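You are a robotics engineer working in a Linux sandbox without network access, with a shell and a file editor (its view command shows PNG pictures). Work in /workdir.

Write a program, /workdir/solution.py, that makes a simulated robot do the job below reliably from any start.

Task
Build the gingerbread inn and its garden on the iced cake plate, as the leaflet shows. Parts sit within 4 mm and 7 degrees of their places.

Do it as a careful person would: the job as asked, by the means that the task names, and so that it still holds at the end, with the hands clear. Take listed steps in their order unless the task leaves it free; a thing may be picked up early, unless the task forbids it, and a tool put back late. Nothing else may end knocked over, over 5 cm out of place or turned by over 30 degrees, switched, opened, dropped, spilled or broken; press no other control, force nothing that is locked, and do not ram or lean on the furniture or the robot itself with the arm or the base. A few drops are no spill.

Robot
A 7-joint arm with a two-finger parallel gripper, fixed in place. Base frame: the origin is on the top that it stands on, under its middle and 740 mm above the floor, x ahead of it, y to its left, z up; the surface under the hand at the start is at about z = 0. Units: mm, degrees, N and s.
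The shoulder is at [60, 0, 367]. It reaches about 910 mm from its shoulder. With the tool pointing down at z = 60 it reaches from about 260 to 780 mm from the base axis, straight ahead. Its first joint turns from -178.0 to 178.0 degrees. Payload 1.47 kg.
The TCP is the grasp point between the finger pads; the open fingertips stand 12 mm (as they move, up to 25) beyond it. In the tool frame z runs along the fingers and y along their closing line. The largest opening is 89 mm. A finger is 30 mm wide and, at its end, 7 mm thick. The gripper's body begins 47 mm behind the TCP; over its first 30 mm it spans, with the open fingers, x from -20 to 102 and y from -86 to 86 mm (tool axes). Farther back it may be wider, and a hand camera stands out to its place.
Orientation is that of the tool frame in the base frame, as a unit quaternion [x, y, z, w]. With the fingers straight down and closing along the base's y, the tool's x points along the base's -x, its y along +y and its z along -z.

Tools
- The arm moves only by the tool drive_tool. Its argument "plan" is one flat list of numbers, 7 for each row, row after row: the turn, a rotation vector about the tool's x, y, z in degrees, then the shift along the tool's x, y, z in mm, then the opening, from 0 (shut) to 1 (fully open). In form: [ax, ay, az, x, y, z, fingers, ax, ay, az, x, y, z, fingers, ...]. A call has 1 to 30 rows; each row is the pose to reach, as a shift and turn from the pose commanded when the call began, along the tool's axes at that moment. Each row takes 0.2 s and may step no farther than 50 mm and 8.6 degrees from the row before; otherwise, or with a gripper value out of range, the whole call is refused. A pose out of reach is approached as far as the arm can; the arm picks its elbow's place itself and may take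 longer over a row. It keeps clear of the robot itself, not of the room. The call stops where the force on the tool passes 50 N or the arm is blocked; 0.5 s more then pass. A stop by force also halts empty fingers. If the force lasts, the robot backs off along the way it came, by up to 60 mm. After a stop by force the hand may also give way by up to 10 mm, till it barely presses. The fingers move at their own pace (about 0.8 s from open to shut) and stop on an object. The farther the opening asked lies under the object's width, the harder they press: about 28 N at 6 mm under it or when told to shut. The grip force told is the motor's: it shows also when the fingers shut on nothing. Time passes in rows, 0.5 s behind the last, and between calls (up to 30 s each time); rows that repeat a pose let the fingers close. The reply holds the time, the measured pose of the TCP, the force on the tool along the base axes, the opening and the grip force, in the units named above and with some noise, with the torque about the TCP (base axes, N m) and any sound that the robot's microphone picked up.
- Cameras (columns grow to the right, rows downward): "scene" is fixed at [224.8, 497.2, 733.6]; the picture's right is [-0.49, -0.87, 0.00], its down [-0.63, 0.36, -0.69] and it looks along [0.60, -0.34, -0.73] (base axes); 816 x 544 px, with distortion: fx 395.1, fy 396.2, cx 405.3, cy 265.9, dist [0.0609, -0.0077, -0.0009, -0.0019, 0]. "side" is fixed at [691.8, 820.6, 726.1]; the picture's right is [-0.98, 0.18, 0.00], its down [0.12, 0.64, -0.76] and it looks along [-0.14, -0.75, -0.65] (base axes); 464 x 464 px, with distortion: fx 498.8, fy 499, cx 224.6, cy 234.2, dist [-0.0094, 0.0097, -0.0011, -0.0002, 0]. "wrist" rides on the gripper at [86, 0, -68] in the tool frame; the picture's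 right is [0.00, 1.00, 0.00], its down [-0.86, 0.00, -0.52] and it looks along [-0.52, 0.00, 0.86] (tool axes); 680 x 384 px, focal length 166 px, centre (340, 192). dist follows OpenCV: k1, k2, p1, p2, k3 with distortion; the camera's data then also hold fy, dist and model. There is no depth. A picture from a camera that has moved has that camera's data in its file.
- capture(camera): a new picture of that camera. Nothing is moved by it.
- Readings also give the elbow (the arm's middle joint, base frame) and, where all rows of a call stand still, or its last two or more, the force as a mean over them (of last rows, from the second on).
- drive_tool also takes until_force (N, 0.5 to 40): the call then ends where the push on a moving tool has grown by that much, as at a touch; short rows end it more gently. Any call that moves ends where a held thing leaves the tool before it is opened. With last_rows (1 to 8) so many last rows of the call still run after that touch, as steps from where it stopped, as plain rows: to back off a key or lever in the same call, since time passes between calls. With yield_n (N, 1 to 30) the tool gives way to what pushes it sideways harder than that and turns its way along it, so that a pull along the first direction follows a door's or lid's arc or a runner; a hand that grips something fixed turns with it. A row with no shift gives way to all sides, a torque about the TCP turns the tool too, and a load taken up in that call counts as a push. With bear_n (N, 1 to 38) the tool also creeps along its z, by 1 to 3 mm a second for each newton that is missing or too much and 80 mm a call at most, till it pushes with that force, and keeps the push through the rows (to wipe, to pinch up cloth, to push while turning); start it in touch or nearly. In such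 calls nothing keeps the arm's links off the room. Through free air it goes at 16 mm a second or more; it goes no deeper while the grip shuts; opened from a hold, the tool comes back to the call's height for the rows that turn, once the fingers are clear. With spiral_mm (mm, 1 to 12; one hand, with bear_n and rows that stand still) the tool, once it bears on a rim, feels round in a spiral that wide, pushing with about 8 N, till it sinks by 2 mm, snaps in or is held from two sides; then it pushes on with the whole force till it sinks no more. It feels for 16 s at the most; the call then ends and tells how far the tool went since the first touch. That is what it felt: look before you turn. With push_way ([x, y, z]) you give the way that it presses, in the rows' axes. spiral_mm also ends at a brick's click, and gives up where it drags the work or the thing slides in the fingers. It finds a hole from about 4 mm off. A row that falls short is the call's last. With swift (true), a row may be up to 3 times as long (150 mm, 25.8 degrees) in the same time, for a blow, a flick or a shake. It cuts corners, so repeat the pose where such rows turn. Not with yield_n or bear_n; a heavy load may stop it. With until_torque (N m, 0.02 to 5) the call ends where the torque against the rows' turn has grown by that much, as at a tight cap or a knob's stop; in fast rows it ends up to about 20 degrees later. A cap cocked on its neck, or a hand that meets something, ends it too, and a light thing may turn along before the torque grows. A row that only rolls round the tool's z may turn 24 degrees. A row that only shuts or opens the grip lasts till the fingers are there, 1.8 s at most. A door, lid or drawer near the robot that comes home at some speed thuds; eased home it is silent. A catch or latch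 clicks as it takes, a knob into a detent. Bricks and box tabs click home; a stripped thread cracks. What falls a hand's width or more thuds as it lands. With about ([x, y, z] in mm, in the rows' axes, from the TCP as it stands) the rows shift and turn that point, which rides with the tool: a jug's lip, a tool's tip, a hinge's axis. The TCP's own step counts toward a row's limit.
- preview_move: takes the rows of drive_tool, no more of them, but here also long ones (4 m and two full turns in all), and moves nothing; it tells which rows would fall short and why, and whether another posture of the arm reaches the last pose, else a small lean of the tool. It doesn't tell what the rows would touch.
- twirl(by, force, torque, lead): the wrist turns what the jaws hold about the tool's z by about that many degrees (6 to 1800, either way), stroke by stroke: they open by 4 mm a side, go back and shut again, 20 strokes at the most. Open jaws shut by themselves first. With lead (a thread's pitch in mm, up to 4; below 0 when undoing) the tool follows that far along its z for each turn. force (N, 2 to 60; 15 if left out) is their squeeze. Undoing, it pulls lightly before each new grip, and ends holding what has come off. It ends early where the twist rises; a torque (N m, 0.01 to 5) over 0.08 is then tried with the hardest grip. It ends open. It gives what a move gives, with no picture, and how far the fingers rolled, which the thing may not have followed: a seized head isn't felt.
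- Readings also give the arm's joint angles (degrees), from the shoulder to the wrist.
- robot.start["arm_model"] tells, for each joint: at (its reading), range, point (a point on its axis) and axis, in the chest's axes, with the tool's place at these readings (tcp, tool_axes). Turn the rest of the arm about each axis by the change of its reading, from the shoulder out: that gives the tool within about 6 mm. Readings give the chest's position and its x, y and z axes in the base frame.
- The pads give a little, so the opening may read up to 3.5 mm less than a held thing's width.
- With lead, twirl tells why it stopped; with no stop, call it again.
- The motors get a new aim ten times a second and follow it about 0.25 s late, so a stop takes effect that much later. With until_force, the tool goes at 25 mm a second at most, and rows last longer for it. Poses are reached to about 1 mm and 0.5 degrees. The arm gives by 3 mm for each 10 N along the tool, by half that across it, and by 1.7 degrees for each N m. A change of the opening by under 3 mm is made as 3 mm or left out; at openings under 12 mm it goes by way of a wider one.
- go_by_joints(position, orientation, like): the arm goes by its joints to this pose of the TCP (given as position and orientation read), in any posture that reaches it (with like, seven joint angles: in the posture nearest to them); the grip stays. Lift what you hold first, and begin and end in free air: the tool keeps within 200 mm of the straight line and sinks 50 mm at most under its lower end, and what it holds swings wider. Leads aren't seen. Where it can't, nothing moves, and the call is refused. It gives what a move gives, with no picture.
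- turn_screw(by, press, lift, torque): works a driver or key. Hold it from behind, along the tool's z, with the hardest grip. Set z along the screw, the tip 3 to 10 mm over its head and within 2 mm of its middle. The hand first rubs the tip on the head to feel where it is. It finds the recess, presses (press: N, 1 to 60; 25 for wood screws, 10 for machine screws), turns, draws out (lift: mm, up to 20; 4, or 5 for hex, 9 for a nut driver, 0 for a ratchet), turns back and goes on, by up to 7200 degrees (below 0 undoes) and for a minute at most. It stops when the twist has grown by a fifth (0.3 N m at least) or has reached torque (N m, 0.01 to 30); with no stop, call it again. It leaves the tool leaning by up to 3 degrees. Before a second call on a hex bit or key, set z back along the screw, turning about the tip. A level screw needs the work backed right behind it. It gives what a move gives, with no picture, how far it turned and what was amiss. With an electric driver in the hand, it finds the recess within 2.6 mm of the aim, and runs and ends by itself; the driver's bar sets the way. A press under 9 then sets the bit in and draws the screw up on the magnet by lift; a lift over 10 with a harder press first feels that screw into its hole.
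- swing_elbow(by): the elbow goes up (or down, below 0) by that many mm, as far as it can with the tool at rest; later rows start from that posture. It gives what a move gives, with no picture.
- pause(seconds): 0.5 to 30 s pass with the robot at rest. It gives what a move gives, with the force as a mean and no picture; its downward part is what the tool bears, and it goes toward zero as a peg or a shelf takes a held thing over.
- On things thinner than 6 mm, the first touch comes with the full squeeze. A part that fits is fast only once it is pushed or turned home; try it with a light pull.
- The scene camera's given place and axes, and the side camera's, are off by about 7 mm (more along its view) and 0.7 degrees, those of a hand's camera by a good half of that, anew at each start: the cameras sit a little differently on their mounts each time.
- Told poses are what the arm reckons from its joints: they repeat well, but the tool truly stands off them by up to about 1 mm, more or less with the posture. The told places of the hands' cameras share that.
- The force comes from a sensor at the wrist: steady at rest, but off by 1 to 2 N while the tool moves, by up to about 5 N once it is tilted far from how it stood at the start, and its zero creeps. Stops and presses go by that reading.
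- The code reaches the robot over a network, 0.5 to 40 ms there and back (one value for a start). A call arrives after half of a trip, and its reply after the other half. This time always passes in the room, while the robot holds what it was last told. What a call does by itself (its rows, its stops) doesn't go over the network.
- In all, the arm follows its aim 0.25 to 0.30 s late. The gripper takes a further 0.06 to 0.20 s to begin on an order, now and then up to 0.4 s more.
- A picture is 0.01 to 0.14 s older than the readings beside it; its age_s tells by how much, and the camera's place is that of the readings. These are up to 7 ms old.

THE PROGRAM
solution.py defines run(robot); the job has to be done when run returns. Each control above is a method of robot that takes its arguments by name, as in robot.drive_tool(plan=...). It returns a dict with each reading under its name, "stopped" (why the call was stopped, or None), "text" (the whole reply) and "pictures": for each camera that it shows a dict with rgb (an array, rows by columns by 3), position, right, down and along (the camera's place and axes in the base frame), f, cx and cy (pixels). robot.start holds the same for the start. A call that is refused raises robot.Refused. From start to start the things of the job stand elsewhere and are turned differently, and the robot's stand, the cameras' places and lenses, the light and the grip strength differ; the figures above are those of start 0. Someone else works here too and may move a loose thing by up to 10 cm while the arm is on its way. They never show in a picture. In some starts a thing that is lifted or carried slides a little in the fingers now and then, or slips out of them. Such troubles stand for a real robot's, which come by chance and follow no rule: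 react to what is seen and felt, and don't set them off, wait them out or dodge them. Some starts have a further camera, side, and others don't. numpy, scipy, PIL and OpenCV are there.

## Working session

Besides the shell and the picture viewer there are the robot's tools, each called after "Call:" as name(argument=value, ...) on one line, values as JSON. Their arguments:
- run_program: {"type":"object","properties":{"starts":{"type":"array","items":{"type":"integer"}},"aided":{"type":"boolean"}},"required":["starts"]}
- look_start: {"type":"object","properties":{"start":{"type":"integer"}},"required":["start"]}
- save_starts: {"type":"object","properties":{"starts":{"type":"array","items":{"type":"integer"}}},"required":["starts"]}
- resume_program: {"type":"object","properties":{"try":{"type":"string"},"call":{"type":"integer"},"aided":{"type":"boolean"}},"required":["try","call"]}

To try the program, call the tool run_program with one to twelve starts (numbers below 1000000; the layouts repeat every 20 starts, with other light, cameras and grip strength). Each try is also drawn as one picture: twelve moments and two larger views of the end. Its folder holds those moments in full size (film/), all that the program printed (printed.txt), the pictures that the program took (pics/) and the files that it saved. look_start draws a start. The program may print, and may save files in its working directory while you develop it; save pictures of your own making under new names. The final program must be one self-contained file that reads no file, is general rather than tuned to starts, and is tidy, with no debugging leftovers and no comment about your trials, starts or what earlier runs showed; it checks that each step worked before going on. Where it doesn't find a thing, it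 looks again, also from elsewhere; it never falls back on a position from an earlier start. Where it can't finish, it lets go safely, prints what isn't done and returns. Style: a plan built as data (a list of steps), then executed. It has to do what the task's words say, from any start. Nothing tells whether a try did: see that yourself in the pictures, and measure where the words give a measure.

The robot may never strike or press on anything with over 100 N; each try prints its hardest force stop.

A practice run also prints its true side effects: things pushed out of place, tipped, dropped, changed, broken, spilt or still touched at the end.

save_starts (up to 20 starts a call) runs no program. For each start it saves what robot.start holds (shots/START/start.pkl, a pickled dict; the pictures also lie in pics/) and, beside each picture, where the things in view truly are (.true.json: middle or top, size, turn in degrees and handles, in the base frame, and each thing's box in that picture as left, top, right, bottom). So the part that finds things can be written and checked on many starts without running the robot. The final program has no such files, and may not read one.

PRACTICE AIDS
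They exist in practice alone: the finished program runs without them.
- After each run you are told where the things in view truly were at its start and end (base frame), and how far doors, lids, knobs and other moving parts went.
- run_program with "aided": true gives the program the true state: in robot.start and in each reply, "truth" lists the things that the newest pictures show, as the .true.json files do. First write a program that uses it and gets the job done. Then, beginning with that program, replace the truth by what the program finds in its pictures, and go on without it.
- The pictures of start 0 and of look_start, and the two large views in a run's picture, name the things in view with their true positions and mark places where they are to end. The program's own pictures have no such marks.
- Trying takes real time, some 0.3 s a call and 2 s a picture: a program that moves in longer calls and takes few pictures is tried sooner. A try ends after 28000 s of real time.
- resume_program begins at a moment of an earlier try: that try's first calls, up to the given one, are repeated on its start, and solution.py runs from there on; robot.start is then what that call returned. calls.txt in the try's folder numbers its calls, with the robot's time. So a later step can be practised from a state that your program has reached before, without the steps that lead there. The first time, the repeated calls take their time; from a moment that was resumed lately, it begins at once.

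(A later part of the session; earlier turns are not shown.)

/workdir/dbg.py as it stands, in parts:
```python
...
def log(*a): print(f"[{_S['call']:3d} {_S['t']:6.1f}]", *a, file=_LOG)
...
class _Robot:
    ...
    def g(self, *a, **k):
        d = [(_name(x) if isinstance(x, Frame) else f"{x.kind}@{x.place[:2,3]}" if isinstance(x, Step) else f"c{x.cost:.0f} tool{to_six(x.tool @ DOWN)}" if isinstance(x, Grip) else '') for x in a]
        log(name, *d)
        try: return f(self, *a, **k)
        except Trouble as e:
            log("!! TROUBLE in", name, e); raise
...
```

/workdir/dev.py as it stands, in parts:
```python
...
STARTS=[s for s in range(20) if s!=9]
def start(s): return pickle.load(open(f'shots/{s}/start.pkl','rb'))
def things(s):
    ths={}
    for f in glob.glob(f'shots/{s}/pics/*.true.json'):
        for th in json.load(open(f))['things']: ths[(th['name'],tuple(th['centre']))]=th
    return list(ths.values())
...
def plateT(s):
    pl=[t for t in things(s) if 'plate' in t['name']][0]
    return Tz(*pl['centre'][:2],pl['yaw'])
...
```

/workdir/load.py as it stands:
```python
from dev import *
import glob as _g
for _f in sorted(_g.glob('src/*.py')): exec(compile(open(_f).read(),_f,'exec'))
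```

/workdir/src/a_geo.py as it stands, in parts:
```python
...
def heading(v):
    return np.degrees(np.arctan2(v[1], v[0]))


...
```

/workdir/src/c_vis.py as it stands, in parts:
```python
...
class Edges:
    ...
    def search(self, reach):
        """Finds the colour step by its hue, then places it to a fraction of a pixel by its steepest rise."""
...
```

```bash
cd /workdir && cat src/f_job.py dbg.py x4.py rp.py dev.py
```

```text
# ---------------------------------------------------------------- the job

# How far a frame may be off in a fit: turns about x, y, z in degrees, then shifts along them in mm.
ROUGH = (0.02, 0.02, 3.0, 25.0, 25.0, 0.3)
FLAT = (1e-3, 1e-3, 1.0, 5.0, 5.0, 1e-3)
LEVEL = (0.12, 0.12, 0.6, 2.0, 2.0, 0.7)
ARM_ERROR = (0.06, 0.06, 0.06, 0.5, 0.5, 0.5)
MOUNT_ERROR = (0.5, 0.5, 0.5, 2.5, 2.5, 4.0)
STANDING = (0.1, 0.01, 2.0, 3.0, 2.0, 0.01)
HELD = (0.3, 1.5, 0.3, 2.0, 0.3, 2.0)
PLACED = (2.0, 2.0, 2.0, 2.0, 2.0, 2.0)

# How high over its place a part is looked at for the last time, and where it first meets its seat.
ENTRY = {"wall": 9, "gable": 62, "roof": 14, "ridge": 6, "split fir": 9, "pointed fir": 77, "gumdrop": 6,
         "sign": 9, "fence": 9, "stick": 14}

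Step = collections.namedtuple("Step", "number kind stuff place")


class Trouble(Exception):
    """A move or a check that went wrong."""


class Builder:
    def __init__(self, robot):
        self.arm = Arm(robot)
        self.reach = Reach((60.0, 0.0, 367.0))
        self.board, self.plate = Frame(np.eye(4)), Frame(np.eye(4))
        self.fixtures = board_solids(self.board) + plate_solids(self.plate)
        self.parts = kit_parts(self.board)
        self.held = None

    # -- what is where

    def bodies(self):
        return self.fixtures + self.parts

    def obstacles(self, but=None):
        return np.vstack([clouds([b for b in self.bodies() if b is not but]), surroundings(self.board.pose)])

    def survey(self):
        """Finds board and plate, and how the hand camera truly sits, from a ring of views over the plate."""
        arm = self.arm
        pictures = arm.robot.start["pictures"]
        score, pose = find_board([View(p, arm.mount if name == "wrist" else None) for name, p in pictures.items()])
        self.board.local = self.plate.local = pose
        views = []
        for height, roll, lean in ((260, 0, 0), (150, -120, 0), (150, -60, 20), (130, 0, 0), (150, 60, 20), (150, 120, 0)):
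            axis = apply(pose, (0, np.tan(np.radians(lean)), -1)) - pose[:3, 3]
            self.travel(self.reach.within(self.reach.posed(apply(pose, (0, -30, height)), axis / norm(axis), roll), 20))
            views.append(arm.look())
            if len(views) == 1:
                adjust(views, self.bodies(), {self.board: (1e-3, 1e-3, 3.0, 25.0, 25.0, 1e-3), self.plate: (1e-3, 1e-3, 3.0, 25.0, 25.0, 1e-3)}, (16, 10, 5))
                pose = self.plate.pose
        loose = {self.plate: ROUGH, arm.mount: MOUNT_ERROR}
        adjust(views, self.bodies(), {**loose, **{v.carrier: ARM_ERROR for v in views}}, (8, 4, 2, 2))
        adjust(views, self.bodies(), {self.board: FLAT}, (8, 4, 2))

    # -- moving

    def travel(self, goal):
        """Takes the hand and what it holds to the goal, over whatever stands between."""
        arm, reach = self.arm, self.reach
        boxes = hand_boxes(max(arm.opening, arm.width))
        if self.held:
            corners = apply(self.held.local, self.held.shape.points)
            boxes = np.vstack([boxes, np.r_[np.c_[corners.min(0), corners.max(0)].ravel(), 0]])
        boxes[:, 6] += 12
        points = thinned(self.obstacles(self.held), 7.0)
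        start = arm.tool
        count = 2 + int(max(apart(start, goal)[0] / 20, abs(reach.roll(start) - reach.roll(goal)) / 7, apart(start, goal)[1] / 7))
        for height in np.arange(min(start[2, 3], goal[2, 3]), 480, 20):
            ends = [raised(T, max(0, height - T[2, 3])) for T in (start, goal)]
            way = [reach.within(reach.between(*ends, share)) for share in np.linspace(0, 1, count)]
            if all(room_left(T, boxes, nearby(points, T), 1.0) >= 0 for T in way):
                break
        self.expect(arm.follow([way[:1], way[1:], [goal]], rest=2), "the way was blocked")

    def expect(self, worked, otherwise):
        if not worked:
            raise Trouble(otherwise + (f" ({self.arm.stopped})" if self.arm.stopped else ""))

    # -- one step

    def choose(self, step, steps):
        """The part for this step and its grip; of two like parts, the one that leaves the other a good grip."""
        def best(part, place, second):
            points = self.obstacles(part)
            return choose_grip(self.reach, part.kind, part.pose, self.plate.pose @ place, points, points, second)

        like = [p for p in self.parts if (p.kind, p.stuff) == (step.kind, step.stuff)]
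        free = [p for p in like if p.parent is self.board]
        later = [s for s in steps if s is not step and (s.kind, s.stuff) == (step.kind, step.stuff)]
        options = []
        for part in free:
            grip = best(part, step.place, len(free) < len(like))
            rest = [best(p, s.place, True) for p, s in zip([p for p in free if p is not part], later)]
            if grip:
                options.append((grip.cost + sum(g.cost if g else 100 for g in rest), part, grip))
        self.expect(options, "no grip reaches both the part and its place")
        return min(options, key=lambda o: o[0])[1:]

    def pick(self, part, grip):
        arm = self.arm
        spin = inv(part.pose) @ grip.source
        top = apply(part.pose, part.shape.points)[:, 2].max()
        wide = openings(part.kind)[0]
        tips = apply(grip.source @ grip.tool, [(x, 0, fingertip(wide)) for x in (-15, 15)])[:, 2].min()
        arm.opening = 50.0
        self.travel(self.reach.within(raised(grip.source @ grip.tool, top - tips + 25), 3))
        found, expected = adjust([arm.look()], self.bodies(), {self.board: FLAT, part: STANDING}, (6, 3, 2))[part]
        self.expect(found > 0.4 * expected, "the part isn't where it was")
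        goal = part.pose @ spin @ grip.tool
        arm.opening = wide
        self.expect(arm.move(raised(goal, top - tips + 6)), "the way was blocked")
        self.expect(arm.feel(goal, 5, pace=4), "the fingers met something")
        if part.stuff == "fir":
            arm.pinch(part.width)
        else:
            arm.fingers(part.width - (3.2 if part.kind == "gumdrop" else 4.0))
        self.expect(-4 < arm.width - part.width < 1.5, "the fingers didn't close on the part")
        local = inv(arm.tool) @ part.pose @ spin
        part.local, part.parent, self.held = centred(local), arm.hand, part
        self.check_hold(arm.look(), None)
        self.expect(arm.move(raised(arm.aim, 30), pace=8), "the part didn't come up")
        self.check_hold(arm.look(), None)

    def check_hold(self, view, ground):
        part = self.held
        self.expect(-4 < self.arm.width - part.width < 1.5, "the part has left the fingers")
        if ground:
            adjust([view], self.bodies(), {ground: LEVEL}, (5, 2, 2))
        kept = part.local
        adjust([view], self.bodies(), {part: HELD}, (6, 3, 2, 2))
        part.local = kept

    def put(self, part, step, grip):
        arm = self.arm
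        spin = inv(self.plate.pose @ step.place) @ grip.place
        second = any(p.kind == part.kind and p.parent is self.plate for p in self.parts)

        def goal():
            return let_go_at(part.kind, self.plate.pose @ step.place @ spin, inv(part.local), second) @ inv(part.local)

        entry = ENTRY[part.kind]
        self.travel(raised(goal(), entry + 20))
        self.check_hold(arm.look(), self.plate)
        self.expect(arm.move(raised(goal(), entry + 4), rest=3), "the way was blocked")
        self.check_hold(arm.look(), self.plate)
        if part.kind == "roof":
            self.expect(arm.move(backed(raised(goal(), entry), 3)), "the way was blocked")
            arm.feel(backed(goal(), 3), 4)
            arm.feel(goal(), 4, pace=1)
        else:
            self.expect(arm.move(raised(goal(), entry + 3), rest=1), "the way was blocked")
            if entry > 40:
                arm.feel(raised(goal(), entry / 2 + 5), 5, pace=4)
            arm.feel(goal(), 5)
        self.expect(apart(arm.tool, goal())[0] < 4, "the part didn't go home")
        arm.fingers(openings(part.kind)[1])
        part.local, part.parent, self.held = step.place @ spin, self.plate, None
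        away = backed(arm.aim, 45) if part.kind == "roof" else raised(arm.aim, 50)
        self.expect(arm.move(away, pace=10, rest=3), "the fingers caught on something")
        adjust([arm.look()], self.bodies(), {self.plate: LEVEL, part: PLACED}, (5, 3, 2))
        mm, degrees = apart(part.local, step.place @ spin)
        part.local = step.place @ spin


def centred(local):
    """A part's pose in the tool frame once the pads have drawn it into their middle plane."""
    y = np.array([0.0, np.sign(local[1, 1]), 0.0])
    z = local[:3, 2] * (1, 0, 1) / norm(local[:3, 2] * (1, 0, 1))
    T = shift(local[0, 3], 0, local[2, 3])
    T[:3, :3] = np.c_[np.cross(y, z), y, z]
    return T


def run(robot):
    plan = [Step(number, kind, stuff, place) for number, kind, stuff, places in LEAFLET for place in places]
    builder = Builder(robot)
    builder.survey()
    for n, step in enumerate(plan):
        try:
            part, grip = builder.choose(step, plan[n:])
            builder.pick(part, grip)
            builder.put(part, step, grip)
        except Trouble as trouble:
            print(step.kind, trouble)
            builder.arm.look()
            builder.arm.look("scene")
            return
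    builder.travel(builder.reach.within(builder.reach.posed(apply(builder.plate.pose, (0, -60, 300)), -UP, 0), 20))
    builder.arm.look()


# ==== development hooks (not part of the final program)
import pickle, time, traceback
np.set_printoptions(precision=1, suppress=True, linewidth=200)
_LOG = open("log.txt", "w", buffering=1)
_S = dict(b=None, pics=0, t=0, call=0, truth=None, n=0)
def log(*a): print(f"[{_S['call']:3d} {_S['t']:6.1f}]", *a, file=_LOG)
def _frames(b): return dict(board=b.board, plate=b.plate, mount=b.arm.mount, hand=b.arm.hand, **{f"{p.name}#{i}": p for i, p in enumerate(b.parts)})
def _name(f):
    return next((k for k, v in _frames(_S['b']).items() if v is f), None)
def _state(b): return {k: (f.local.copy(), _name(f.parent) if f.parent is not None else None) for k, f in _frames(b).items()}
_vinit = View.__init__
def _vi(self, picture, mount=None, opening=OPEN):
    _vinit(self, picture, mount, opening); self.call, self.opening = _S['call'], opening
    self.cam = 'wrist' if mount else ('scene' if self.size[0] > 600 else 'side')
View.__init__ = _vi
_adj = adjust
_ADJ = []
def adjust(views, bodies, loose, reaches, *a, **k):
    b = _S['b']; before = _state(b); st = {f: f.local for f in loose}; t = time.process_time()
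    vs = [(v.call, v.cam, v.opening, v.carrier.local.copy()) for v in views]
    r = _adj(views, bodies, loose, reaches, *a, **k)
    _ADJ.append(dict(views=vs, before=before, after=_state(b), loose={_name(f): s for f, s in loose.items() if _name(f)}, reaches=reaches, carriers=[v.carrier.local.copy() for v in views]))
    pickle.dump(_ADJ, open("adj.pkl", "wb"))
    log(f"  fit{len(_ADJ)-1}", " | ".join(f"{_name(f) or 'view'} {to_six(inv(st[f]) @ f.local)} {r[f] if r[f][1] else ''}" for f in loose), f"{time.process_time()-t:.1f}s")
    return r
class _Robot:
    def __init__(self, robot): self._r = robot; self.start = robot.start; self.Refused = robot.Refused
    def __getattr__(self, name):
        f = getattr(self._r, name)
        def call(**k):
            r = f(**k); _S['call'] += 1; _S['t'] = r.get('t', _S['t'])
            if 'truth' in r: _S['truth'] = r['truth']
            if name == 'capture' and r.get('truth'): _S['pending'] = r['truth']
            if name != 'capture':
                b = _S['b']; P = inv(b.plate.pose)
                log(f"    {name[:5]} n{len(k.get('plan', []))//7} {dict((a, v) for a, v in k.items() if a != 'plan') or ''} at {apply(P, r['position'])} F {P[:3,:3] @ r['contact_force']} M {1000 * P[:3,:3] @ r['moment']} w {r['grip_width']} g {r['gripper_force']} J7 {r['joint angles'][6]}", (r['stopped'] or '')[:70],
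                    ' // '.join(l for l in r['text'].split('\n') if not l.startswith('stopped') and l.split(':')[0] not in ('t', 'mean force', 'position', 'orientation', 'contact_force', 'moment', 'grip_width', 'gripper_force', 'joint angles', 'elbow', "joints allow a turn about the tool's z of", 'chest position', 'chest axes')))
            return r
        return call
_KIND = {'gingerbread side wall': 'wall', 'gingerbread gable': 'gable', 'gingerbread roof': 'roof', 'split fir biscuit': 'split fir', 'pointed fir biscuit': 'pointed fir', 'gingerbread fence': 'fence', 'gingerbread sign': 'sign', 'short peppermint stick': 'stick'}
_look = Arm.look
def _lk(self, *a, **k):
    v = _look(self, *a, **k); b = _S['b']; tr = _S.pop('pending', None); out = []
    for t in tr or []:
        ps = [p for p in b.parts if p.kind == _KIND.get(t['name'])]
        if not ps: continue
        mid = lambda p: apply(p.pose, (p.shape.points.min(0) + p.shape.points.max(0)) / 2)
        p = min(ps, key=lambda p: norm(mid(p) - t['centre'])); e = (t['centre'] - mid(p)) @ p.pose[:3, :3]
        if p is b.held or norm(e) > 3: out.append(f"{_name(p)} {e} tilt {t['tilt']}/{np.degrees(np.arccos(min(1, p.pose[2, 2]))):.0f} yaw {(t['yaw'] - heading(p.pose[:, 0]) + 90) % 180 - 90:.0f}")
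    if out and _S['call'] > 12: log("      truth-model:", " ; ".join(out[:4]))
    return v
Arm.look = _lk
def _trace(name):
    f = getattr(Builder, name)
    def g(self, *a, **k):
        d = [(_name(x) if isinstance(x, Frame) else f"{x.kind}@{x.place[:2,3]}" if isinstance(x, Step) else f"c{x.cost:.0f} tool{to_six(x.tool @ DOWN)}" if isinstance(x, Grip) else '') for x in a]
        log(name, *d)
        try: return f(self, *a, **k)
        except Trouble as e:
            log("!! TROUBLE in", name, e); raise
    setattr(Builder, name, g)
for _n in ("survey", "pick", "put", "search", "recover", "set_down", "regrip", "stand_up", "inspect"):
    if hasattr(Builder, _n): _trace(_n)
_binit = Builder.__init__
def _bi(self, robot): _S['b'] = self; _binit(self, robot)
Builder.__init__ = _bi
_run = run
def run(robot):
    try: _run(_Robot(robot))
    except Exception:
        log(traceback.format_exc()); print(traceback.format_exc()[-600:])
    b = _S['b']; log("END plate", to_six(b.plate.pose)); pickle.dump(_state(b), open("end.pkl", "wb"))

_feel = Arm.feel
def feel(self, goal, force, pace=2.0):
    ok = _feel(self, goal, force, pace)
    b = _S['b']
    if b.held and b.held.kind not in ('roof', 'ridge') and self.stopped and 'force' in self.stopped and self.tool[2, 3] - goal[2, 3] > 1.5:
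        log('SEAT short', self.tool[2, 3] - goal[2, 3], 'off', (self.tool - goal)[:3, 3] @ b.plate.pose[:3, :3])
        way = (self.aim[:3, :3].T @ -UP).tolist()
        self.drive([self.aim] * 8, bear_n=3, push_way=way); self.aim = self.tool
        self.drive([self.aim] * 10, bear_n=3, yield_n=1, push_way=way); self.aim = self.tool
        log('SEAT short', self.tool[2, 3] - goal[2, 3], 'off', (self.tool - goal)[:3, 3] @ b.plate.pose[:3, :3], apart(self.tool, goal))
    return ok
Arm.feel = feel

def check_hold(self, view, ground):
    part = self.held
    self.expect(-4 < self.arm.width - part.width < 1.5, "the part has left the fingers")
    if ground:
        adjust([view], self.bodies(), {ground: LEVEL}, (5, 2, 2))
    kept = part.local
    adjust([view], self.bodies(), {part: (0.3, 4, 0.3, 5.0, 0.3, 5.0)}, (10, 6, 3, 2, 2))
    mm, deg = apart(kept, part.local)
    if mm < 3 and deg < 3: part.local = kept
    else: log('SLIDE?', part.name, to_six(inv(kept) @ part.local))
Builder.check_hold = check_hold

def run(robot):
    robot = _Robot(robot)
    plan = [Step(number, kind, stuff, place) for number, kind, stuff, places in LEAFLET for place in places]
    b = Builder(robot); arm = b.arm
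    try:
      b.survey()
      for n, step in enumerate(plan):
        for attempt in range(3):
            part = None
            try:
                part, grip = b.choose(step, plan[n:])
                b.pick(part, grip)
                b.put(part, step, grip)
                break
            except Trouble as trouble:
                if part is None: break
                at = part.pose.copy()
                log('EVENT', part.name, trouble, 'model at', to_six(inv(b.plate.pose) @ at), 'home', part.home[:3, 3])
                print('EVENT', _S['call'], part.name, str(trouble)[:60])
                arm.look(); arm.fingers(max(arm.width, arm.opening) + 12)
                b.held = None; part.local, part.parent = part.home, b.board
                arm.move(b.reach.within(raised(arm.aim, 50)), pace=10)
                seen = []
                mid = at[:3, 3] * (1, 1, 0)
                for roll in (0, -100, 100):
                    arm.opening = OPEN
                    b.travel(b.reach.within(b.reach.posed(mid + (0, 0, 190), -UP, roll), 15))
                    arm.look(); seen += _S['truth'] or []
                arm.look('scene'); seen += _S['truth'] or []
                others = [apply(p.pose, (p.shape.points.min(0) + p.shape.points.max(0)) / 2) for p in b.parts if p is not part and p.kind == part.kind]
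                mine = [t for t in seen if _KIND.get(t['name']) == part.kind and all(norm(o - t['centre']) > 9 for o in others)]
                if mine:
                    t = mine[-1]; c = apply(inv(b.plate.pose), t['centre'])
                    log('LANDED', part.name, c, 'tilt', t['tilt'], 'yaw', t['yaw'] - heading(b.plate.pose[:, 0]), t)
                    print('LANDED', c, 'home', part.home[:2, 3], 'tilt', t['tilt'], 'yaw', round(t['yaw'] - heading(b.plate.pose[:, 0])))
                    if t['tilt'] < 12:
                        part.put(shift(*t['centre'][:2], t['centre'][2] - part.shape.points[:, 2].max() / 2) @ turn('z', t['yaw']), b.board)
                        continue
                elif part.kind in ('gumdrop', 'ridge') and attempt == 0:
                    continue
                part.local, part.parent = shift(0, 0, -500), b.plate
                break
    except Exception:
        log(traceback.format_exc()); print(traceback.format_exc()[-600:])
    log("END"); pickle.dump(_state(b), open("end.pkl", "wb"))
from load import *
import sys
class FakeRobot:
    def __init__(s): s.start=start(0)
def frames(b): return dict(board=b.board, plate=b.plate, mount=b.arm.mount, hand=b.arm.hand, **{f"{p.name}#{i}": p for i, p in enumerate(b.parts)})
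class Run:
    def __init__(s,name):
        s.dir=glob.glob(f'runs/{name}*')[0];s.adj=pickle.load(open(s.dir+'/adj.pkl','rb')) if os.path.exists(s.dir+'/adj.pkl') else []
        calls=[int(l.split()[0]) for l in open(s.dir+'/calls.txt') if 'capture' in l]
        pics=[p for p in sorted(glob.glob(s.dir+'/pics/*.png'),key=lambda p:int(os.path.basename(p).split('_')[0])) if not os.path.basename(p).startswith('000')]
        s.pics=dict(zip(calls,pics));s.b=Builder(FakeRobot());s.F=frames(s.b)
    def set(s,state):
        for k,(L,par) in state.items(): s.F[k].local=L.copy();s.F[k].parent=s.F[par] if par else None
    def view(s,call,cam='wrist',opening=OPEN):
        return View(loadpic(s.pics[call] if call else s.dir+f'/pics/000_{cam}.png'),s.b.arm.mount if cam=='wrist' else None,opening)
    def load(s,n,when='after'):
        a=s.adj[n];s.set(a[when]);V=[]
        for (call,cam,op,car),car2 in zip(a['views'],a['carriers']):
            v=s.view(call,cam,op);v.carrier.local=(car if when=='before' else car2).copy();V.append(v)
        return V
def overlay(v,B,k=2,gain=1.0,reach=2,crop=None,hand=True):
    B=B+v.hand;dr=v.draw(B);im=cv2.resize(np.clip(v.rgb*gain,0,255).astype(np.uint8),None,fx=k,fy=k,interpolation=cv2.INTER_CUBIC)
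    for i in np.unique(dr[0][dr[0]>=0]):
        b=B[i]
        if b.name=='table' or b.stuff=='other' or (b.name=='hand' and not hand):continue
        e=Edges.__new__(Edges);e.view=v;e.body=b
        if e.lay_out(B,i,dr,True,3.):
            for u in e.uv: cv2.circle(im,(int((u[0]+.5)*k),int((u[1]+.5)*k)),k//4,(255,0,255) if b.stuff in('icing','mint','red') else (0,255,255),-1)
    if crop: im=im[crop[1]*k:crop[3]*k,crop[0]*k:crop[2]*k]
    return im
if __name__=='__main__':
    R=Run(sys.argv[1]);ims=[]
    for n in sys.argv[2:]:
        for v in R.load(int(n)): ims.append(overlay(v,R.b.bodies(),crop=(100,0,580,330)))
    save(grid(ims,2))
import json,glob,pickle,os,numpy as np,cv2
from PIL import Image
from scipy.spatial.transform import Rotation as Rot
np.set_printoptions(precision=2,suppress=True,linewidth=170)
STARTS=[s for s in range(20) if s!=9]
def start(s): return pickle.load(open(f'shots/{s}/start.pkl','rb'))
def things(s):
    ths={}
    for f in glob.glob(f'shots/{s}/pics/*.true.json'):
        for th in json.load(open(f))['things']: ths[(th['name'],tuple(th['centre']))]=th
    return list(ths.values())
def Tz(x,y,a,z=0):
    T=np.eye(4);T[:3,:3]=Rot.from_euler('z',a,degrees=True).as_matrix();T[:3,3]=x,y,z;return T
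def plateT(s):
    pl=[t for t in things(s) if 'plate' in t['name']][0]
    return Tz(*pl['centre'][:2],pl['yaw'])
def ap(T,p): return np.asarray(p,float)@T[:3,:3].T+T[:3,3]
def proj(c,P):
    P=np.asarray(P,float)-c['position'];R=np.array([c['right'],c['down'],c['along']])
    q=P@R.T;x=q[...,0]/q[...,2];y=q[...,1]/q[...,2]
    if 'dist' in c:
        k1,k2,p1,p2,k3=c['dist'];r2=x*x+y*y;g=1+r2*(k1+r2*(k2+r2*k3))
        x,y=x*g+2*p1*x*y+p2*(r2+2*x*x),y*g+p1*(r2+2*y*y)+2*p2*x*y
    return np.stack([c['f']*x+c['cx'],c.get('fy',c['f'])*y+c['cy']],-1)
def loadpic(p):
    c=json.load(open(p[:-4]+'.json'));c['rgb']=np.array(Image.open(p).convert('RGB'))
    for k in('position','right','down','along'):c[k]=np.array(c[k])
    return c
def ortho(c,T,o,u,v,w,h,res,interp=cv2.INTER_CUBIC):
    U,V=np.meshgrid((np.arange(int(w/res))+.5)*res,(np.arange(int(h/res))+.5)*res)
    P=np.array(o,float)+U[...,None]*np.array(u,float)+V[...,None]*np.array(v,float)
    m=(proj(c,ap(T,P))-0.5).astype(np.float32)
    return cv2.remap(c['rgb'],m[...,0],m[...,1],interp)
def save(im,n='a'): Image.fromarray(np.clip(im,0,255).astype(np.uint8)).save(f'v/{n}.png')
def grid(ims,n):
    h=max(i.shape[0] for i in ims);w=max(i.shape[1] for i in ims)
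    G=np.zeros((h*((len(ims)+n-1)//n),w*n,3),np.uint8)
    for k,i in enumerate(ims):G[k//n*h:k//n*h+i.shape[0],k%n*w:k%n*w+i.shape[1]]=i
    return G
def og(c,o,u,v,w,h,res,step=10,T=np.eye(4),gain=1.):
    im=np.clip(ortho(c,T,o,u,v,w,h,res)*float(gain),0,255).astype(np.uint8)
    iu=int(np.argmax(np.abs(u)));iv=int(np.argmax(np.abs(v)))
    for a in range(int(np.ceil(min(o[iu],o[iu]+w*u[iu])/step))*step,int(max(o[iu],o[iu]+w*u[iu]))+1,step):
        X=int(round((a-o[iu])/u[iu]/res-.5))
        cv2.putText(im,str(a),(X-10,11),0,.38,(255,255,0),1)
        for b in range(int(np.ceil(min(o[iv],o[iv]+h*v[iv])/step))*step,int(max(o[iv],o[iv]+h*v[iv]))+1,step):
            Y=int(round((b-o[iv])/v[iv]/res-.5));cv2.drawMarker(im,(X,Y),(0,255,255),cv2.MARKER_CROSS,5,1)
            if X<step/res: cv2.putText(im,str(b),(0,Y+4),0,.38,(255,255,0),1)
    return im
def cal():
    C=pickle.load(open('cal_003_start8.pkl','rb'));Ti=np.linalg.inv(Tz(0.3,-.9,-.35))
    for c in C:
        c['position']=ap(Ti,c['position'])
        for k in('right','down','along'):c[k]=Ti[:3,:3]@c[k]
    return C
```

```bash
cd /workdir && ls runs runs/013* | head -120; cat load.py t.py an.py; ls start0/pics pics | head -30
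```

```text
runs:
002_start3
003_start8
004_start3
005_start3
006_start3
007_start3
008_start3
009_start3
010_start0
010_start12
010_start3
010_start8
011_start0
011_start14
011_start3
011_start8
012_start0
012_start14
012_start3
012_start8
013_start0
013_start1
013_start10
013_start11
013_start12
013_start13
013_start14
013_start2
013_start4
013_start5
013_start6
013_start7

runs/013_start0:
adj.pkl
calls.txt
end.pkl
film.png
log.txt
printed.txt
solution.py

runs/013_start1:
adj.pkl
calls.txt
end.pkl
film.png
log.txt
printed.txt
solution.py

runs/013_start10:
adj.pkl
calls.txt
end.pkl
film.png
log.txt
printed.txt
solution.py

runs/013_start11:
adj.pkl
calls.txt
end.pkl
film.png
log.txt
printed.txt
solution.py

runs/013_start12:
adj.pkl
calls.txt
end.pkl
film.png
log.txt
printed.txt
solution.py

runs/013_start13:
adj.pkl
calls.txt
end.pkl
film.png
log.txt
printed.txt
solution.py

runs/013_start14:
adj.pkl
calls.txt
end.pkl
film.png
log.txt
printed.txt
solution.py

runs/013_start2:
adj.pkl
calls.txt
end.pkl
film.png
log.txt
printed.txt
solution.py

runs/013_start4:
adj.pkl
calls.txt
end.pkl
film.png
log.txt
printed.txt
solution.py

runs/013_start5:
adj.pkl
calls.txt
end.pkl
film.png
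from dev import *
import glob as _g
for _f in sorted(_g.glob('src/*.py')): exec(compile(open(_f).read(),_f,'exec'))
from load import *
import time,sys
W=Frame(np.eye(4))
fixed=clouds(plate_solids(W)+board_solids(W));print(len(fixed))
for s in map(int,sys.argv[1:]):
    K=inv(plateT(s));reach=Reach(apply(K,[60,0,367]));env=np.vstack([fixed,surroundings(K)]);parts=kit_parts(W);print('== start',s,reach.shoulder)
    for no,kind,stuff,places in LEAFLET:
        mine=[p for p in parts if p.kind==kind and p.stuff==stuff];out=[]
        for order in itertools.permutations(places):
            t=time.time();row=[]
            for k,(p,pl) in enumerate(zip(mine,order)):
                pts=np.vstack([env,clouds([q for q in parts if q is not p])])
                g=choose_grip(reach,kind,p.pose,pl,pts,pts,k>0);p.local=pl
                if g is None: row.append('NONE');continue
                G=g.tool;T=g.source@G;U=g.place@G;tip=apply(G,[0,0,fingertip(p.width)])
                row.append(f'c{g.cost:.0f} x{tip[0]:.0f} z{tip[2]:.0f} l{np.degrees(np.arcsin(-G[0,2])):.0f} sp{reach.spare(T):.0f}/{reach.spare(U):.0f} r{reach.roll(T):.0f}/{reach.roll(U):.0f}')
            out.append(' ; '.join(row)+f' ({time.time()-t:.1f}s)')
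            for p in mine:p.local=p.home
        for p,pl in zip(mine,places):p.local=pl
        print(f'{kind:11s}',' || '.join(out),flush=True)
import re,sys,glob,numpy as np
for d in sorted(glob.glob(f'runs/{sys.argv[1]}*')):
    held=None;seq=[];print('==',d)
    def flush():
        global seq
        T=[s for s in seq if s[0]=='T']
        big=False;prev=None
        for s in seq:
            if s[0]=='S': prev=None
            elif s[0]=='T':
                if prev is not None and (np.abs(s[2]-prev[2]).max()>1.6 or abs(s[3]-prev[3])>1): big=True
                prev=s
        if big: print(' ',held,' '.join(f"{s[1]}:{s[2]}t{s[3]}" if s[0]=='T' else 'S' for s in seq))
        seq=[]
    closed=False
    for l in open(d+'/log.txt'):
        m=re.match(r'\[\s*(\d+)\s+[\d.]+\]\s+(.*)',l)
        if not m: continue
        c,t=int(m[1]),m[2]
        if t.startswith('pick'): flush();held=t.split(' c')[0][5:];nfit=0
        elif t.startswith('EVENT'): flush();held=None
        elif t.startswith('fit') and held: nfit+=1; held=held if not ('plate' in t and held in t) else (seq.pop() if seq and seq[-1][0]=='T' and seq[-1][1]==c else None, flush(), None)[2]
        elif t.startswith('truth-model') and held and nfit>=1:
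            m=re.search(re.escape(held)+r' \[(.*?)\] tilt (\d+)/(\d+)',t)
            if m: seq.append(('T',c,np.array(m[1].split(),float),int(m[2])-int(m[3])))
        elif t.startswith('SLIDE'): seq.append(('S',))
pics:

start0/pics:
000_scene.json
000_scene.png
000_side.json
000_side.png
000_wrist.json
000_wrist.png
```

View /workdir/start0/pics/000_scene.png

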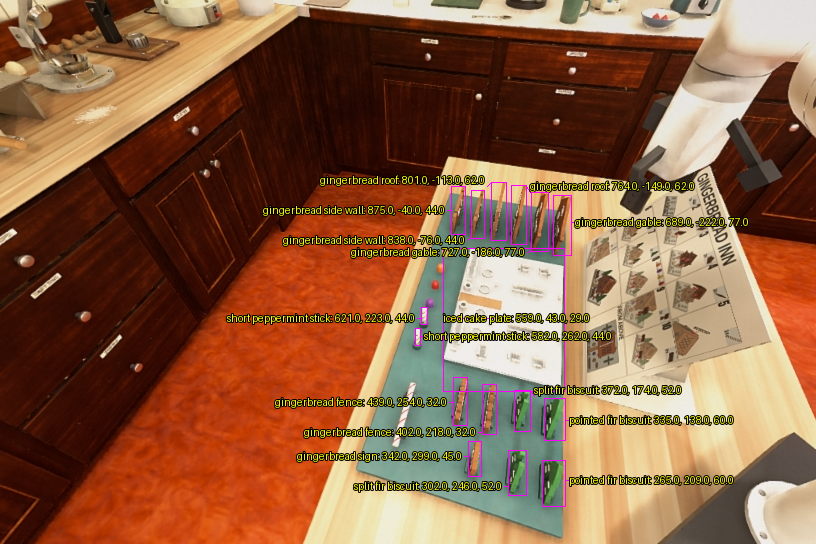

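```bash
cd /workdir && grep -h "reach" runs/013*/log.txt | cut -c1-420 | head -5; head -5 runs/013_start1/calls.txt | cut -c1-200; export OMP_NUM_THREADS=1; python3 -c "
from load import *
for s in STARTS:
    st=start(s);P=plateT(s);print(s,st['joint angles'],st['elbow'],st['position'],P[:2,3].round(),round(heading(P[:,0])), list(st['pictures']))
print(start(0)['arm_model'])
"
```

```text
[103  189.1]     drive n26  at [  1.1  62.2 202.8] F [-0.4 -0.3 -0.3] M [ 33.6 -63.8 -10. ] w 49.7 g 0.0 J7 42.5  out of reach, approached as far as the arm can: row 19 (row 19: joint 1 at its end (1 is at the shoulder); short by 6.0 mm and 7.0 degrees)
[103  189.1] !! TROUBLE in pick the way was blocked (out of reach)
[103  189.1] EVENT gable the way was blocked (out of reach) model at [-0.   0.1  0.1  1.1 80.5 30.1] home [-280.   94.   14.]
[107  194.2]     drive n9  at [  0.9  75.  208. ] F [-0.3  0.1  0.1] M [ -5.2 -49.7   0. ] w 88.7 g 0.0 J7 41.5  out of reach, approached as far as the arm can: row 4 (row 4: joint 1 at its end (1 is at the shoulder); short by 3.0 mm and 0.0 degrees)
    self.travel(self.reach.within(raised(grip.source @ grip.tool, top - tips + 25), 3))
1 6.0 s drive_tool
2 6.0 s capture
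3 12.0 s drive_tool
4 12.0 s capture
5 16.0 s drive_tool
0 [-96.9, -50.0, 64.2, 122.3, 43.7, 86.5, 132.8] [131.9, 203.0, 573.1] [457.9, -69.5, 360.9] [559.  43.] 135 ['scene', 'wrist', 'side']
1 [105.4, -15.4, 5.7, 126.8, 1.6, 68.6, -69.7] [62.2, -27.9, 662.9] [-86.7, 367.9, 363.3] [249. 438.] 96 ['scene', 'wrist', 'side']
2 [66.8, -4.8, 5.6, 134.0, 0.6, 50.8, -108.0] [66.1, 27.0, 663.1] [186.3, 398.7, 259.8] [360. 350.] 91 ['scene', 'wrist', 'side']
3 [-73.4, -28.3, 4.5, 140.3, 2.4, 68.0, 109.8] [37.0, 90.0, 649.9] [182.8, -306.2, 346.1] [ 325. -348.] 0 ['scene', 'wrist', 'side']
4 [-48.5, 4.1, -0.7, 115.2, 0.1, 60.7, 130.8] [108.0, -55.0, 655.9] [377.6, -367.5, 308.7] [ 423. -309.] -7 ['scene', 'wrist', 'side']
5 [-43.0, -10.6, 15.6, 131.5, 3.3, 58.8, 150.5] [65.9, 13.0, 664.1] [424.9, -183.6, 306.0] [579.  84.] 140 ['scene', 'wrist', 'side']
6 [33.5, 3.8, 6.7, 114.1, -0.6, 62.0, -139.7] [116.1, 45.0, 656.0] [433.1, 313.1, 317.2] [523.  28.] 40 ['scene', 'wrist', 'side']
7 [50.0, -25.8, 6.6, 142.8, 3.2, 62.9, -125.5] [4.0, -58.0, 654.0] [241.5, 283.7, 319.5] [510.  36.] 48 ['scene', 'wrist', 'side']
8 [-50.6, -9.2, 4.4, 133.9, 0.6, 55.1, 133.2] [66.0, -1.2, 665.0] [342.2, -293.7, 286.5] [ 285. -408.] 2 ['scene', 'wrist', 'side']
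10 [36.6, 3.8, 5.9, 119.6, -0.5, 56.6, -137.3] [113.9, 46.9, 655.9] [411.5, 321.5, 285.5] [552. -10.] 138 ['scene', 'wrist', 'side']
11 [89.1, -5.0, 6.2, 121.3, 0.6, 63.7, -85.0] [55.0, 27.1, 663.0] [17.6, 442.2, 334.4] [377. 350.] 93 ['scene', 'wrist', 'side']
12 [4.0, 7.5, 24.4, 121.3, -3.9, 52.0, -149.4] [144.0, 27.9, 651.0] [485.4, 223.1, 254.4] [559.   9.] 140 ['scene', 'wrist', 'side']
13 [-65.1, -25.6, 5.5, 145.8, 2.7, 59.7, 118.6] [31.1, 74.0, 654.0] [230.2, -285.0, 300.8] [ 357. -374.] 5 ['scene', 'wrist', 'side']
14 [-67.9, -13.2, 5.4, 136.7, 1.5, 56.4, 116.5] [58.9, 17.1, 664.0] [241.3, -344.0, 292.7] [ 333. -377.] -2 ['scene', 'wrist', 'side']
15 [-80.3, -19.3, 4.9, 138.7, 1.9, 60.5, 103.5] [57.0, 47.0, 661.2] [154.2, -353.2, 313.0] [ 329. -397.] 2 ['scene', 'wrist', 'side']
16 [90.6, -36.2, -67.3, 129.5, -35.4, 70.1, -138.5] [109.9, -156.0, 615.1] [454.6, 88.6, 312.6] [579.  95.] 141 ['scene', 'wrist', 'side']
17 [89.6, -34.4, -68.5, 131.0, -34.6, 67.3, -140.0] [107.9, -149.9, 620.1] [454.9, 84.3, 299.4] [388. 348.] 87 ['scene', 'wrist', 'side']
18 [-52.1, -15.0, 27.5, 125.5, 7.5, 68.1, 151.7] [60.1, 39.1, 661.9] [437.3, -151.3, 358.8] [ 412. -360.] 1 ['scene', 'wrist', 'side']
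19 [-58.4, -24.6, 26.0, 144.1, 12.4, 58.8, 139.2] [38.0, 79.1, 653.0] [357.9, -175.4, 293.8] [585.  12.] 131 ['scene', 'wrist', 'side']
{'at': [-96.86, -50.04, 64.23, 122.28, 43.75, 86.49, 132.77], 'range': [[-175.0, 175.0], [-116.0, 118.0], [-175.0, 175.0], [-3.0, 181.0], [-175.0, 175.0], [-95.0, 178.0], [-175.0, 175.0]], 'point': [[60.0, 0.0, 0.0], [60.0, 0.0, 0.0], [86.8, 223.0, 188.2], [132.0, 202.8, 205.7], [406.1, -13.9, 240.6], [406.1, -13.9, 240.6], [457.8, -69.6, 143.6]], 'axis': [[0.0, 0.0, 1.0], [0.9928, -0.1194, 0.0], [0.0915, 0.761, 0.6423], [0.5008, 0.5223, -0.6902], [0.6788, -0.7317, -0.0612], [0.7331, 0.6801, 0.0], [0.0, 0.0, -1.0]], 'slides': [False, False, False, False, False, False, False], 'tcp': [457.8, -69.6, -6.2], 'tool_axes': [[-1.0, -0.0014, 0.0], [-0.0014, 1.0, 0.0], [0.0, 0.0, -1.0]]}
```

```bash
cd /workdir && grep -n "gumdrop" runs/013_start2/log.txt | head -3; awk '/pick orange/,/pick yellow/' runs/013_start2/log.txt | cut -c1-230; cat runs/013_start2/printed.txt | head
```

```text
318:[229  399.3] pick orange gumdrop#17 c3 tool[ 0.  -0.   0.  -0.   0.  31.2]
321:[232  409.4]   fit91 board [ 0.  -0.   0.2  0.7  0.  -0. ] (34, 38) | orange gumdrop#17 [ 0.  -0.   0.   0.2 -0.2 -0. ] (28, 28) 0.1s
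325:[236  414.4]   fit92 orange gumdrop#17 [ 0.  -0.3  0.   2.  -0.  -2.1] (15, 16) 0.2s
[229  399.3] pick orange gumdrop#17 c3 tool[ 0.  -0.   0.  -0.   0.  31.2]
[230  407.8]     drive n30  at [ -79.2 -170.2  160.3] F [-0.  -0.6  0.6] M [109.7 -21.5   0. ] w 49.5 g 0.1 J7 103.1  
[231  409.4]     drive n5  at [ -80.4 -169.6   83.7] F [ 0.6 -0.4 -0.3] M [71.1 79.  -0.1] w 49.5 g 0.0 J7 102.5  
[232  409.4]   fit91 board [ 0.  -0.   0.2  0.7  0.  -0. ] (34, 38) | orange gumdrop#17 [ 0.  -0.   0.   0.2 -0.2 -0. ] (28, 28) 0.1s
[233  411.0]     drive n4  at [ -78.3 -170.5   64.6] F [ 0.5 -0.2  0.2] M [60.7 49.2 -0. ] w 31.6 g 0.0 J7 102.5  
[234  412.9]     drive n7 {'until_force': 5} at [ -79.1 -170.    44.4] F [ 0.4 -0.3  0.2] M [ 70.5  39.  -10. ] w 31.6 g 0.0 J7 102.4  
[235  414.4]     drive n3  at [ -79.1 -170.1   44.5] F [ 0.5 -0.4  0.6] M [ 80.5  38.9 -10. ] w 16.4 g 4.6 J7 102.4  
[236  414.4]   fit92 orange gumdrop#17 [ 0.  -0.3  0.   2.  -0.  -2.1] (15, 16) 0.2s
[237  416.4]     drive n6  at [ -79.3 -170.4   74.2] F [ 0.4 -0.4  0.2] M [ 80.4  28.9 -10. ] w 16.4 g 3.6 J7 102.4  
[238  416.4]   fit93 orange gumdrop#17 [ 0.  -0.9  0.   1.4 -0.  -0.3] (10, 20) 0.2s
[238  416.4] put orange gumdrop#17 gumdrop@[ 87.5 -57.5] c3 tool[ 0.  -0.   0.  -0.   0.  31.2]
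[239  422.8]     drive n27  at [ 87.8 -57.5  87.4] F [ 0.4 -0.5  0. ] M [100.4  28.6  -0. ] w 16.4 g 4.1 J7 18.7  
[240  422.8]   fit94 plate [ 0.  -0.  -0.1  1.  -0.  -0.1] (153, 164) 0.2s
[240  422.8]   fit95 orange gumdrop#17 [ 0.  -0.5  0.   2.7 -0.  -2.6] (12, 20) 0.2s
[240  422.8] SLIDE? orange gumdrop [ 0.  -0.5  0.   2.7 -0.  -2.6]
[241  424.9]     drive n5  at [ 88.8 -59.5  73.6] F [ 0.4 -0.4 -0.2] M [ 90.4  28.9 -10.1] w 16.4 g 3.6 J7 19.0  
[242  424.9]       truth-model: split fir#6 [-2.9  1.2 -0.6] tilt 0/0 yaw 0
[242  424.9]   fit96 plate [ 0.  -0.   0.  -0.4  0.  -0.1] (126, 135) 0.2s
[242  424.9]   fit97 orange gumdrop#17 [-0.  -0.8  0.   1.5  0.1 -1.5] (11, 18) 0.2s
[243  426.5]     drive n3  at [ 89.4 -59.5  72.2] F [ 0.4 -0.4 -0. ] M [100.4  28.7  -0.1] w 16.4 g 3.7 J7 19.1  
[244  428.3]     drive n6 {'until_force': 5} at [ 89.8 -60.   65.5] F [-0.7 -0.1  3.5] M [160.2  17.9 -10.1] w 16.4 g 3.5 J7 19.3  
[245  429.7]     drive n3  at [ 89.8 -59.9  63.6] F [ 0.6 -0.3 -0.4] M [60.8 59.2 -0.1] w 25.4 g 0.1 J7 19.3  
[246  432.1]     drive n9  at [ 89.6 -59.2 113.6] F [ 0.6 -0.5 -0.3] M [ 90.9  68.8 -10.1] w 25.4 g 0.1 J7 17.7  
[247  432.1]   fit98 plate [-0.   0.  -0.   0.1 -0.3 -0. ] (156, 175) | orange gumdrop#17 [-0.   0.1  0.   0.5  0.1  0.3] (6, 23) 0.2s
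[247  432.1] pick purple gumdrop#19 c6 tool[ 0.  -6.   0.  -8.6  0.  31.1]
[248  443.6]     drive n25  at [  22.4 -171.9   85. ] F [ 0.5 -0.7 -0.1] M [140.5  38.2  19.9] w 49.9 g 0.1 J7 103.6  
[249  443.6]   fit99 board [ 0.   0.  -0.3  1.5  0.1 -0. ] (41, 47) | purple gumdrop#19 [ 0.  -0.  -0.  -0.3 -0.2 -0. ] (30, 30) 0.1s
[250  445.2]     drive n4  at [  23.  -171.7   66.3] F [ 0.4 -0.5  0.2] M [110.4  28.6   9.9] w 32.0 g 0.0 J7 103.8  
[251  447.2]     drive n7 {'until_force': 5} at [  23.1 -172.    44. ] F [ 0.2 -0.5 -0.1] M [ 99.9 -11.3   9.9] w 32.0 g 0.0 J7 103.4  
[252  448.8]     drive n3  at [  23.1 -172.    44.1] F [ 0.3 -0.5 -0.1] M [100.   -1.3   9.9] w 16.4 g 2.9 J7 103.4  
[253  448.8]   fit100 purple gumdrop#19 [ 0.   0.8 -0.  -0.6 -0.  -1. ] (8, 13) 0.2s
[254  450.8]     drive n6  at [  22.1 -171.6   74.3] F [ 0.3 -0.2 -0.4] M [60.1  9.2 -0.1] w 16.4 g 3.0 J7 103.8  
[255  450.8]   fit101 purple gumdrop#19 [ 0.   0.5 -0.   0.3  0.  -1.5] (8, 21) 0.2s
[255  450.8] put purple gumdrop#19 gumdrop@[ 35.  -57.5] c6 tool[ 0.  -6.   0.  -8.6  0.  31.1]
[256  455.4]     drive n18  at [ 35.  -66.2  86.3] F [ 0.3 -0.3 -0.2] M [80.1  9.   9.9] w 16.4 g 2.9 J7 48.2  
[257  455.4]   fit102 plate [-0.  -0.   0.1 -0.2  0.1 -0.5] (137, 154) 0.2s
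[257  455.4]   fit103 purple gumdrop#19 [-0.   0.   0.   1.9  0.  -2.5] (13, 22) 0.2s
[257  455.4] SLIDE? purple gumdrop [-0.   0.   0.   1.9  0.  -2.5]
[258  457.4]     drive n5  at [ 34.7 -67.4  73.7] F [ 0.5 -0.5 -0.2] M [100.6  38.6   9.9] w 16.4 g 2.8 J7 48.3  
[259  457.4]   fit104 plate [-0.1  0.   0.  -0.1 -0.1  0.1] (139, 158) 0.2s
[259  457.4]   fit105 purple gumdrop#19 [-0.   0.1 -0.   3.6  0.  -1.6] (14, 21) 0.2s
[259  457.4] SLIDE? purple gumdrop [-0.   0.1 -0.   3.6  0.  -1.6]
[260  459.0]     drive n3  at [ 35.4 -71.1  73.3] F [ 0.5 -0.4 -0.1] M [80.7 48.8 -0. ] w 16.4 g 2.6 J7 47.6  
[261  460.8]     drive n6 {'until_force': 5} at [ 35.1 -71.2  65.6] F [ 0.5 -0.   0.6] M [31.  69.6 10. ] w 16.4 g 2.7 J7 47.7  
[262  462.4]     drive n3  at [ 35.  -71.   65.3] F [ 0.4 -0.4 -0.3] M [100.4  28.6  -0. ] w 25.4 g 0.0 J7 47.7  
[263  464.8]     drive n9  at [ 35.  -71.5 115.2] F [ 0.4 -0.6 -0.1] M [120.6  38.3  10. ] w 25.4 g 0.1 J7 47.0  
[264  464.8]   fit106 plate [ 0.  -0.  -0.   0.1  0.1 -0.2] (141, 164) | purple gumdrop#19 [-0.   0.1  0.   0.3  0.   0.4] (6, 20) 0.2s
[264  464.8] pick yellow gumdrop#16 c6 tool[ 0.  -6.   0.  -8.6  0.  31.1]
```

```bash
cd /workdir && python3 - <<'E'
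import re,glob,collections
# SEAT statistics and squeeze variation
for d in sorted(glob.glob('runs/013*')):
    cur=None;sl=False;out=[];sq=[]
    for l in open(d+'/log.txt'):
        t=l[13:].strip()
        if t.startswith('pick'): cur=t.split(' c')[0][5:];sl=False;n=0
        if t.startswith('SLIDE'): sl=True
        if t.startswith('SEAT') and not sl:
            out.append((cur+':' if n==0 else '>')+'%.1f'%float(t.split()[2]));n+=1
    print(d[9:],' '.join(out))
R=collections.defaultdict(list)
for d in sorted(glob.glob('runs/01[23]*')):
    cur=None;g=[]
    for l in open(d+'/log.txt'):
        t=l[13:].strip()
        if t.startswith('pick'):
            if g and len(g)>3: R[cur.split('#')[0].split()[-1]].append((round(min(g[:4])/g[0],2),g[0]))
            cur=t.split(' c')[0][5:];g=[]
        m=re.search(r' w ([\d.]+) g ([\d.]+)',t)
        if m and float(m[2])>1: g.append(float(m[2]))
for k,v in R.items(): print(k,len(v),sorted(v)[:5],min(x[1] for x in v),max(x[1] for x in v))
E
python3 -c "
from dev import *
print(things(3)[:3])"; grep -h LANDED runs/013*/log.txt | cut -c1-330 | head -8
```

```text
start0 stick#14:11.9 >12.1
start1 
start10 purple gumdrop#19:2.1 >0.5
start11 
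start12 purple gumdrop#19:1.6 >1.5
start13 gable#4:27.6 >6.1
start14 
start2 split fir#6:5.1 >-0.5
start4 sign#12:5.1 >-0.0
start5 gable#5:30.7 >29.7 gable#5:30.0 >29.5
start6 
start7 
wall 31 [(0.89, 9.7), (0.93, 7.1), (0.95, 9.3), (0.95, 21.1), (0.96, 9.5)] 7.0 23.2
gable 38 [(0.95, 10.9), (0.95, 11.1), (0.95, 17.0), (0.95, 17.1), (0.96, 7.5)] 6.4 23.1
roof 27 [(0.68, 22.1), (0.88, 18.9), (0.92, 9.0), (0.93, 12.2), (0.95, 8.8)] 8.6 23.1
ridge 14 [(0.7, 14.1), (0.91, 8.1), (0.96, 7.8), (0.96, 17.1), (0.96, 17.2)] 7.7 18.0
fir 57 [(0.8, 3.5), (0.82, 3.9), (0.82, 4.0), (0.85, 3.4), (0.85, 4.0)] 1.1 5.0
gumdrop 51 [(0.74, 4.6), (0.78, 4.6), (0.79, 3.9), (0.8, 4.0), (0.81, 4.3)] 2.6 6.9
sign 13 [(0.95, 8.2), (0.97, 9.1), (0.97, 9.4), (0.98, 23.0), (0.99, 19.8)] 8.2 23.0
fence 26 [(0.93, 11.0), (0.94, 7.2), (0.96, 23.1), (0.97, 16.0), (0.97, 22.5)] 6.0 23.1
stick 14 [(0.87, 7.1), (0.88, 5.9), (0.94, 8.4), (0.94, 10.2), (0.95, 10.2)] 5.9 20.4
[{'name': 'iced cake plate', 'centre': [325.0, -348.0, 29.0], 'size': [320.0, 224.0, 29.0], 'yaw': 0.0, 'tilt': 0, 'foot_top_z': [14.0, 43.0], 'box': [476, 267, 653, 399]}, {'name': 'gingerbread side wall', 'centre': [45.0, -460.0, 44.0], 'size': [130.0, 8.0, 60.0], 'yaw': 0.0, 'tilt': 0, 'foot_top_z': [14.0, 74.0], 'box': [384, 342, 453, 365]}, {'name': 'gingerbread gable', 'centre': [46.0, -252.0, 77.0], 'size': [178.0, 8.0, 125.0], 'yaw': 0.0, 'tilt': 0, 'foot_top_z': [14.0, 139.0], 'box': [393, 238, 475, 276]}]
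[ 96  211.9] LANDED roof [-279.8  -67.    61.9] tilt 6 yaw 0.3627513628692327 {'name': 'gingerbread roof', 'centre': [804.0, -109.0, 62.0], 'size': [125.0, 8.0, 96.0], 'yaw': 135.0, 'tilt': 6, 'foot_top_z': [14.0, 111.0]}
[140  287.8] LANDED roof [-42.6  36.6 126.1] tilt 50 yaw -269.6131047996563 {'name': 'gingerbread roof', 'centre': [563.0, -13.0, 126.0], 'size': [125.0, 8.0, 96.0], 'yaw': -135.0, 'tilt': 50, 'foot_top_z': [92.0, 160.0]}
[410  758.1] LANDED stick [  0.5 -97.8  47.3] tilt 90 yaw -271.684840226099 {'name': 'short peppermint stick', 'centre': [629.0, 112.0, 47.0], 'size': [9.0, 9.0, 60.0], 'yaw': -137.0, 'tilt': 90, 'foot_top_z': [42.0, 53.0]}
[437  804.3] LANDED stick [  31.1 -141.9   18.2] tilt 90 yaw -79.57949839314972 {'name': 'short peppermint stick', 'centre': [639.0, 165.0, 18.0], 'size': [9.0, 9.0, 60.0], 'yaw': 55.0, 'tilt': 90, 'foot_top_z': [12.0, 25.0]}
[ 74  133.1] LANDED gable [-17.1  79.8 107.6] tilt 13 yaw 0.11754143197950384 {'name': 'gingerbread gable', 'centre': [172.0, 413.0, 108.0], 'size': [178.0, 8.0, 125.0], 'yaw': 96.0, 'tilt': 13, 'foot_top_z': [27.0, 190.0]}
[102  184.0] LANDED gable [ 1.2 80.5 92.6] tilt 0 yaw 0.07339495454741041 {'name': 'gingerbread gable', 'centre': [170.0, 431.0, 93.0], 'size': [178.0, 8.0, 125.0], 'yaw': 96.0, 'tilt': 0, 'foot_top_z': [30.0, 155.0]}
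[401  702.0] LANDED stick [ 27.3 -94.9  59.7] tilt 0 yaw -313.75967124897784 {'name': 'short peppermint stick', 'centre': [596.0, 80.0, 60.0], 'size': [9.0, 9.0, 60.0], 'yaw': -176.0, 'tilt': 0, 'foot_top_z': [30.0, 90.0]}
[414  727.4] LANDED stick [ 27.3 -94.9  59.7] tilt 0 yaw -313.75967124897784 {'name': 'short peppermint stick', 'centre': [596.0, 80.0, 60.0], 'size': [9.0, 9.0, 60.0], 'yaw': -176.0, 'tilt': 0, 'foot_top_z': [30.0, 90.0]}
```

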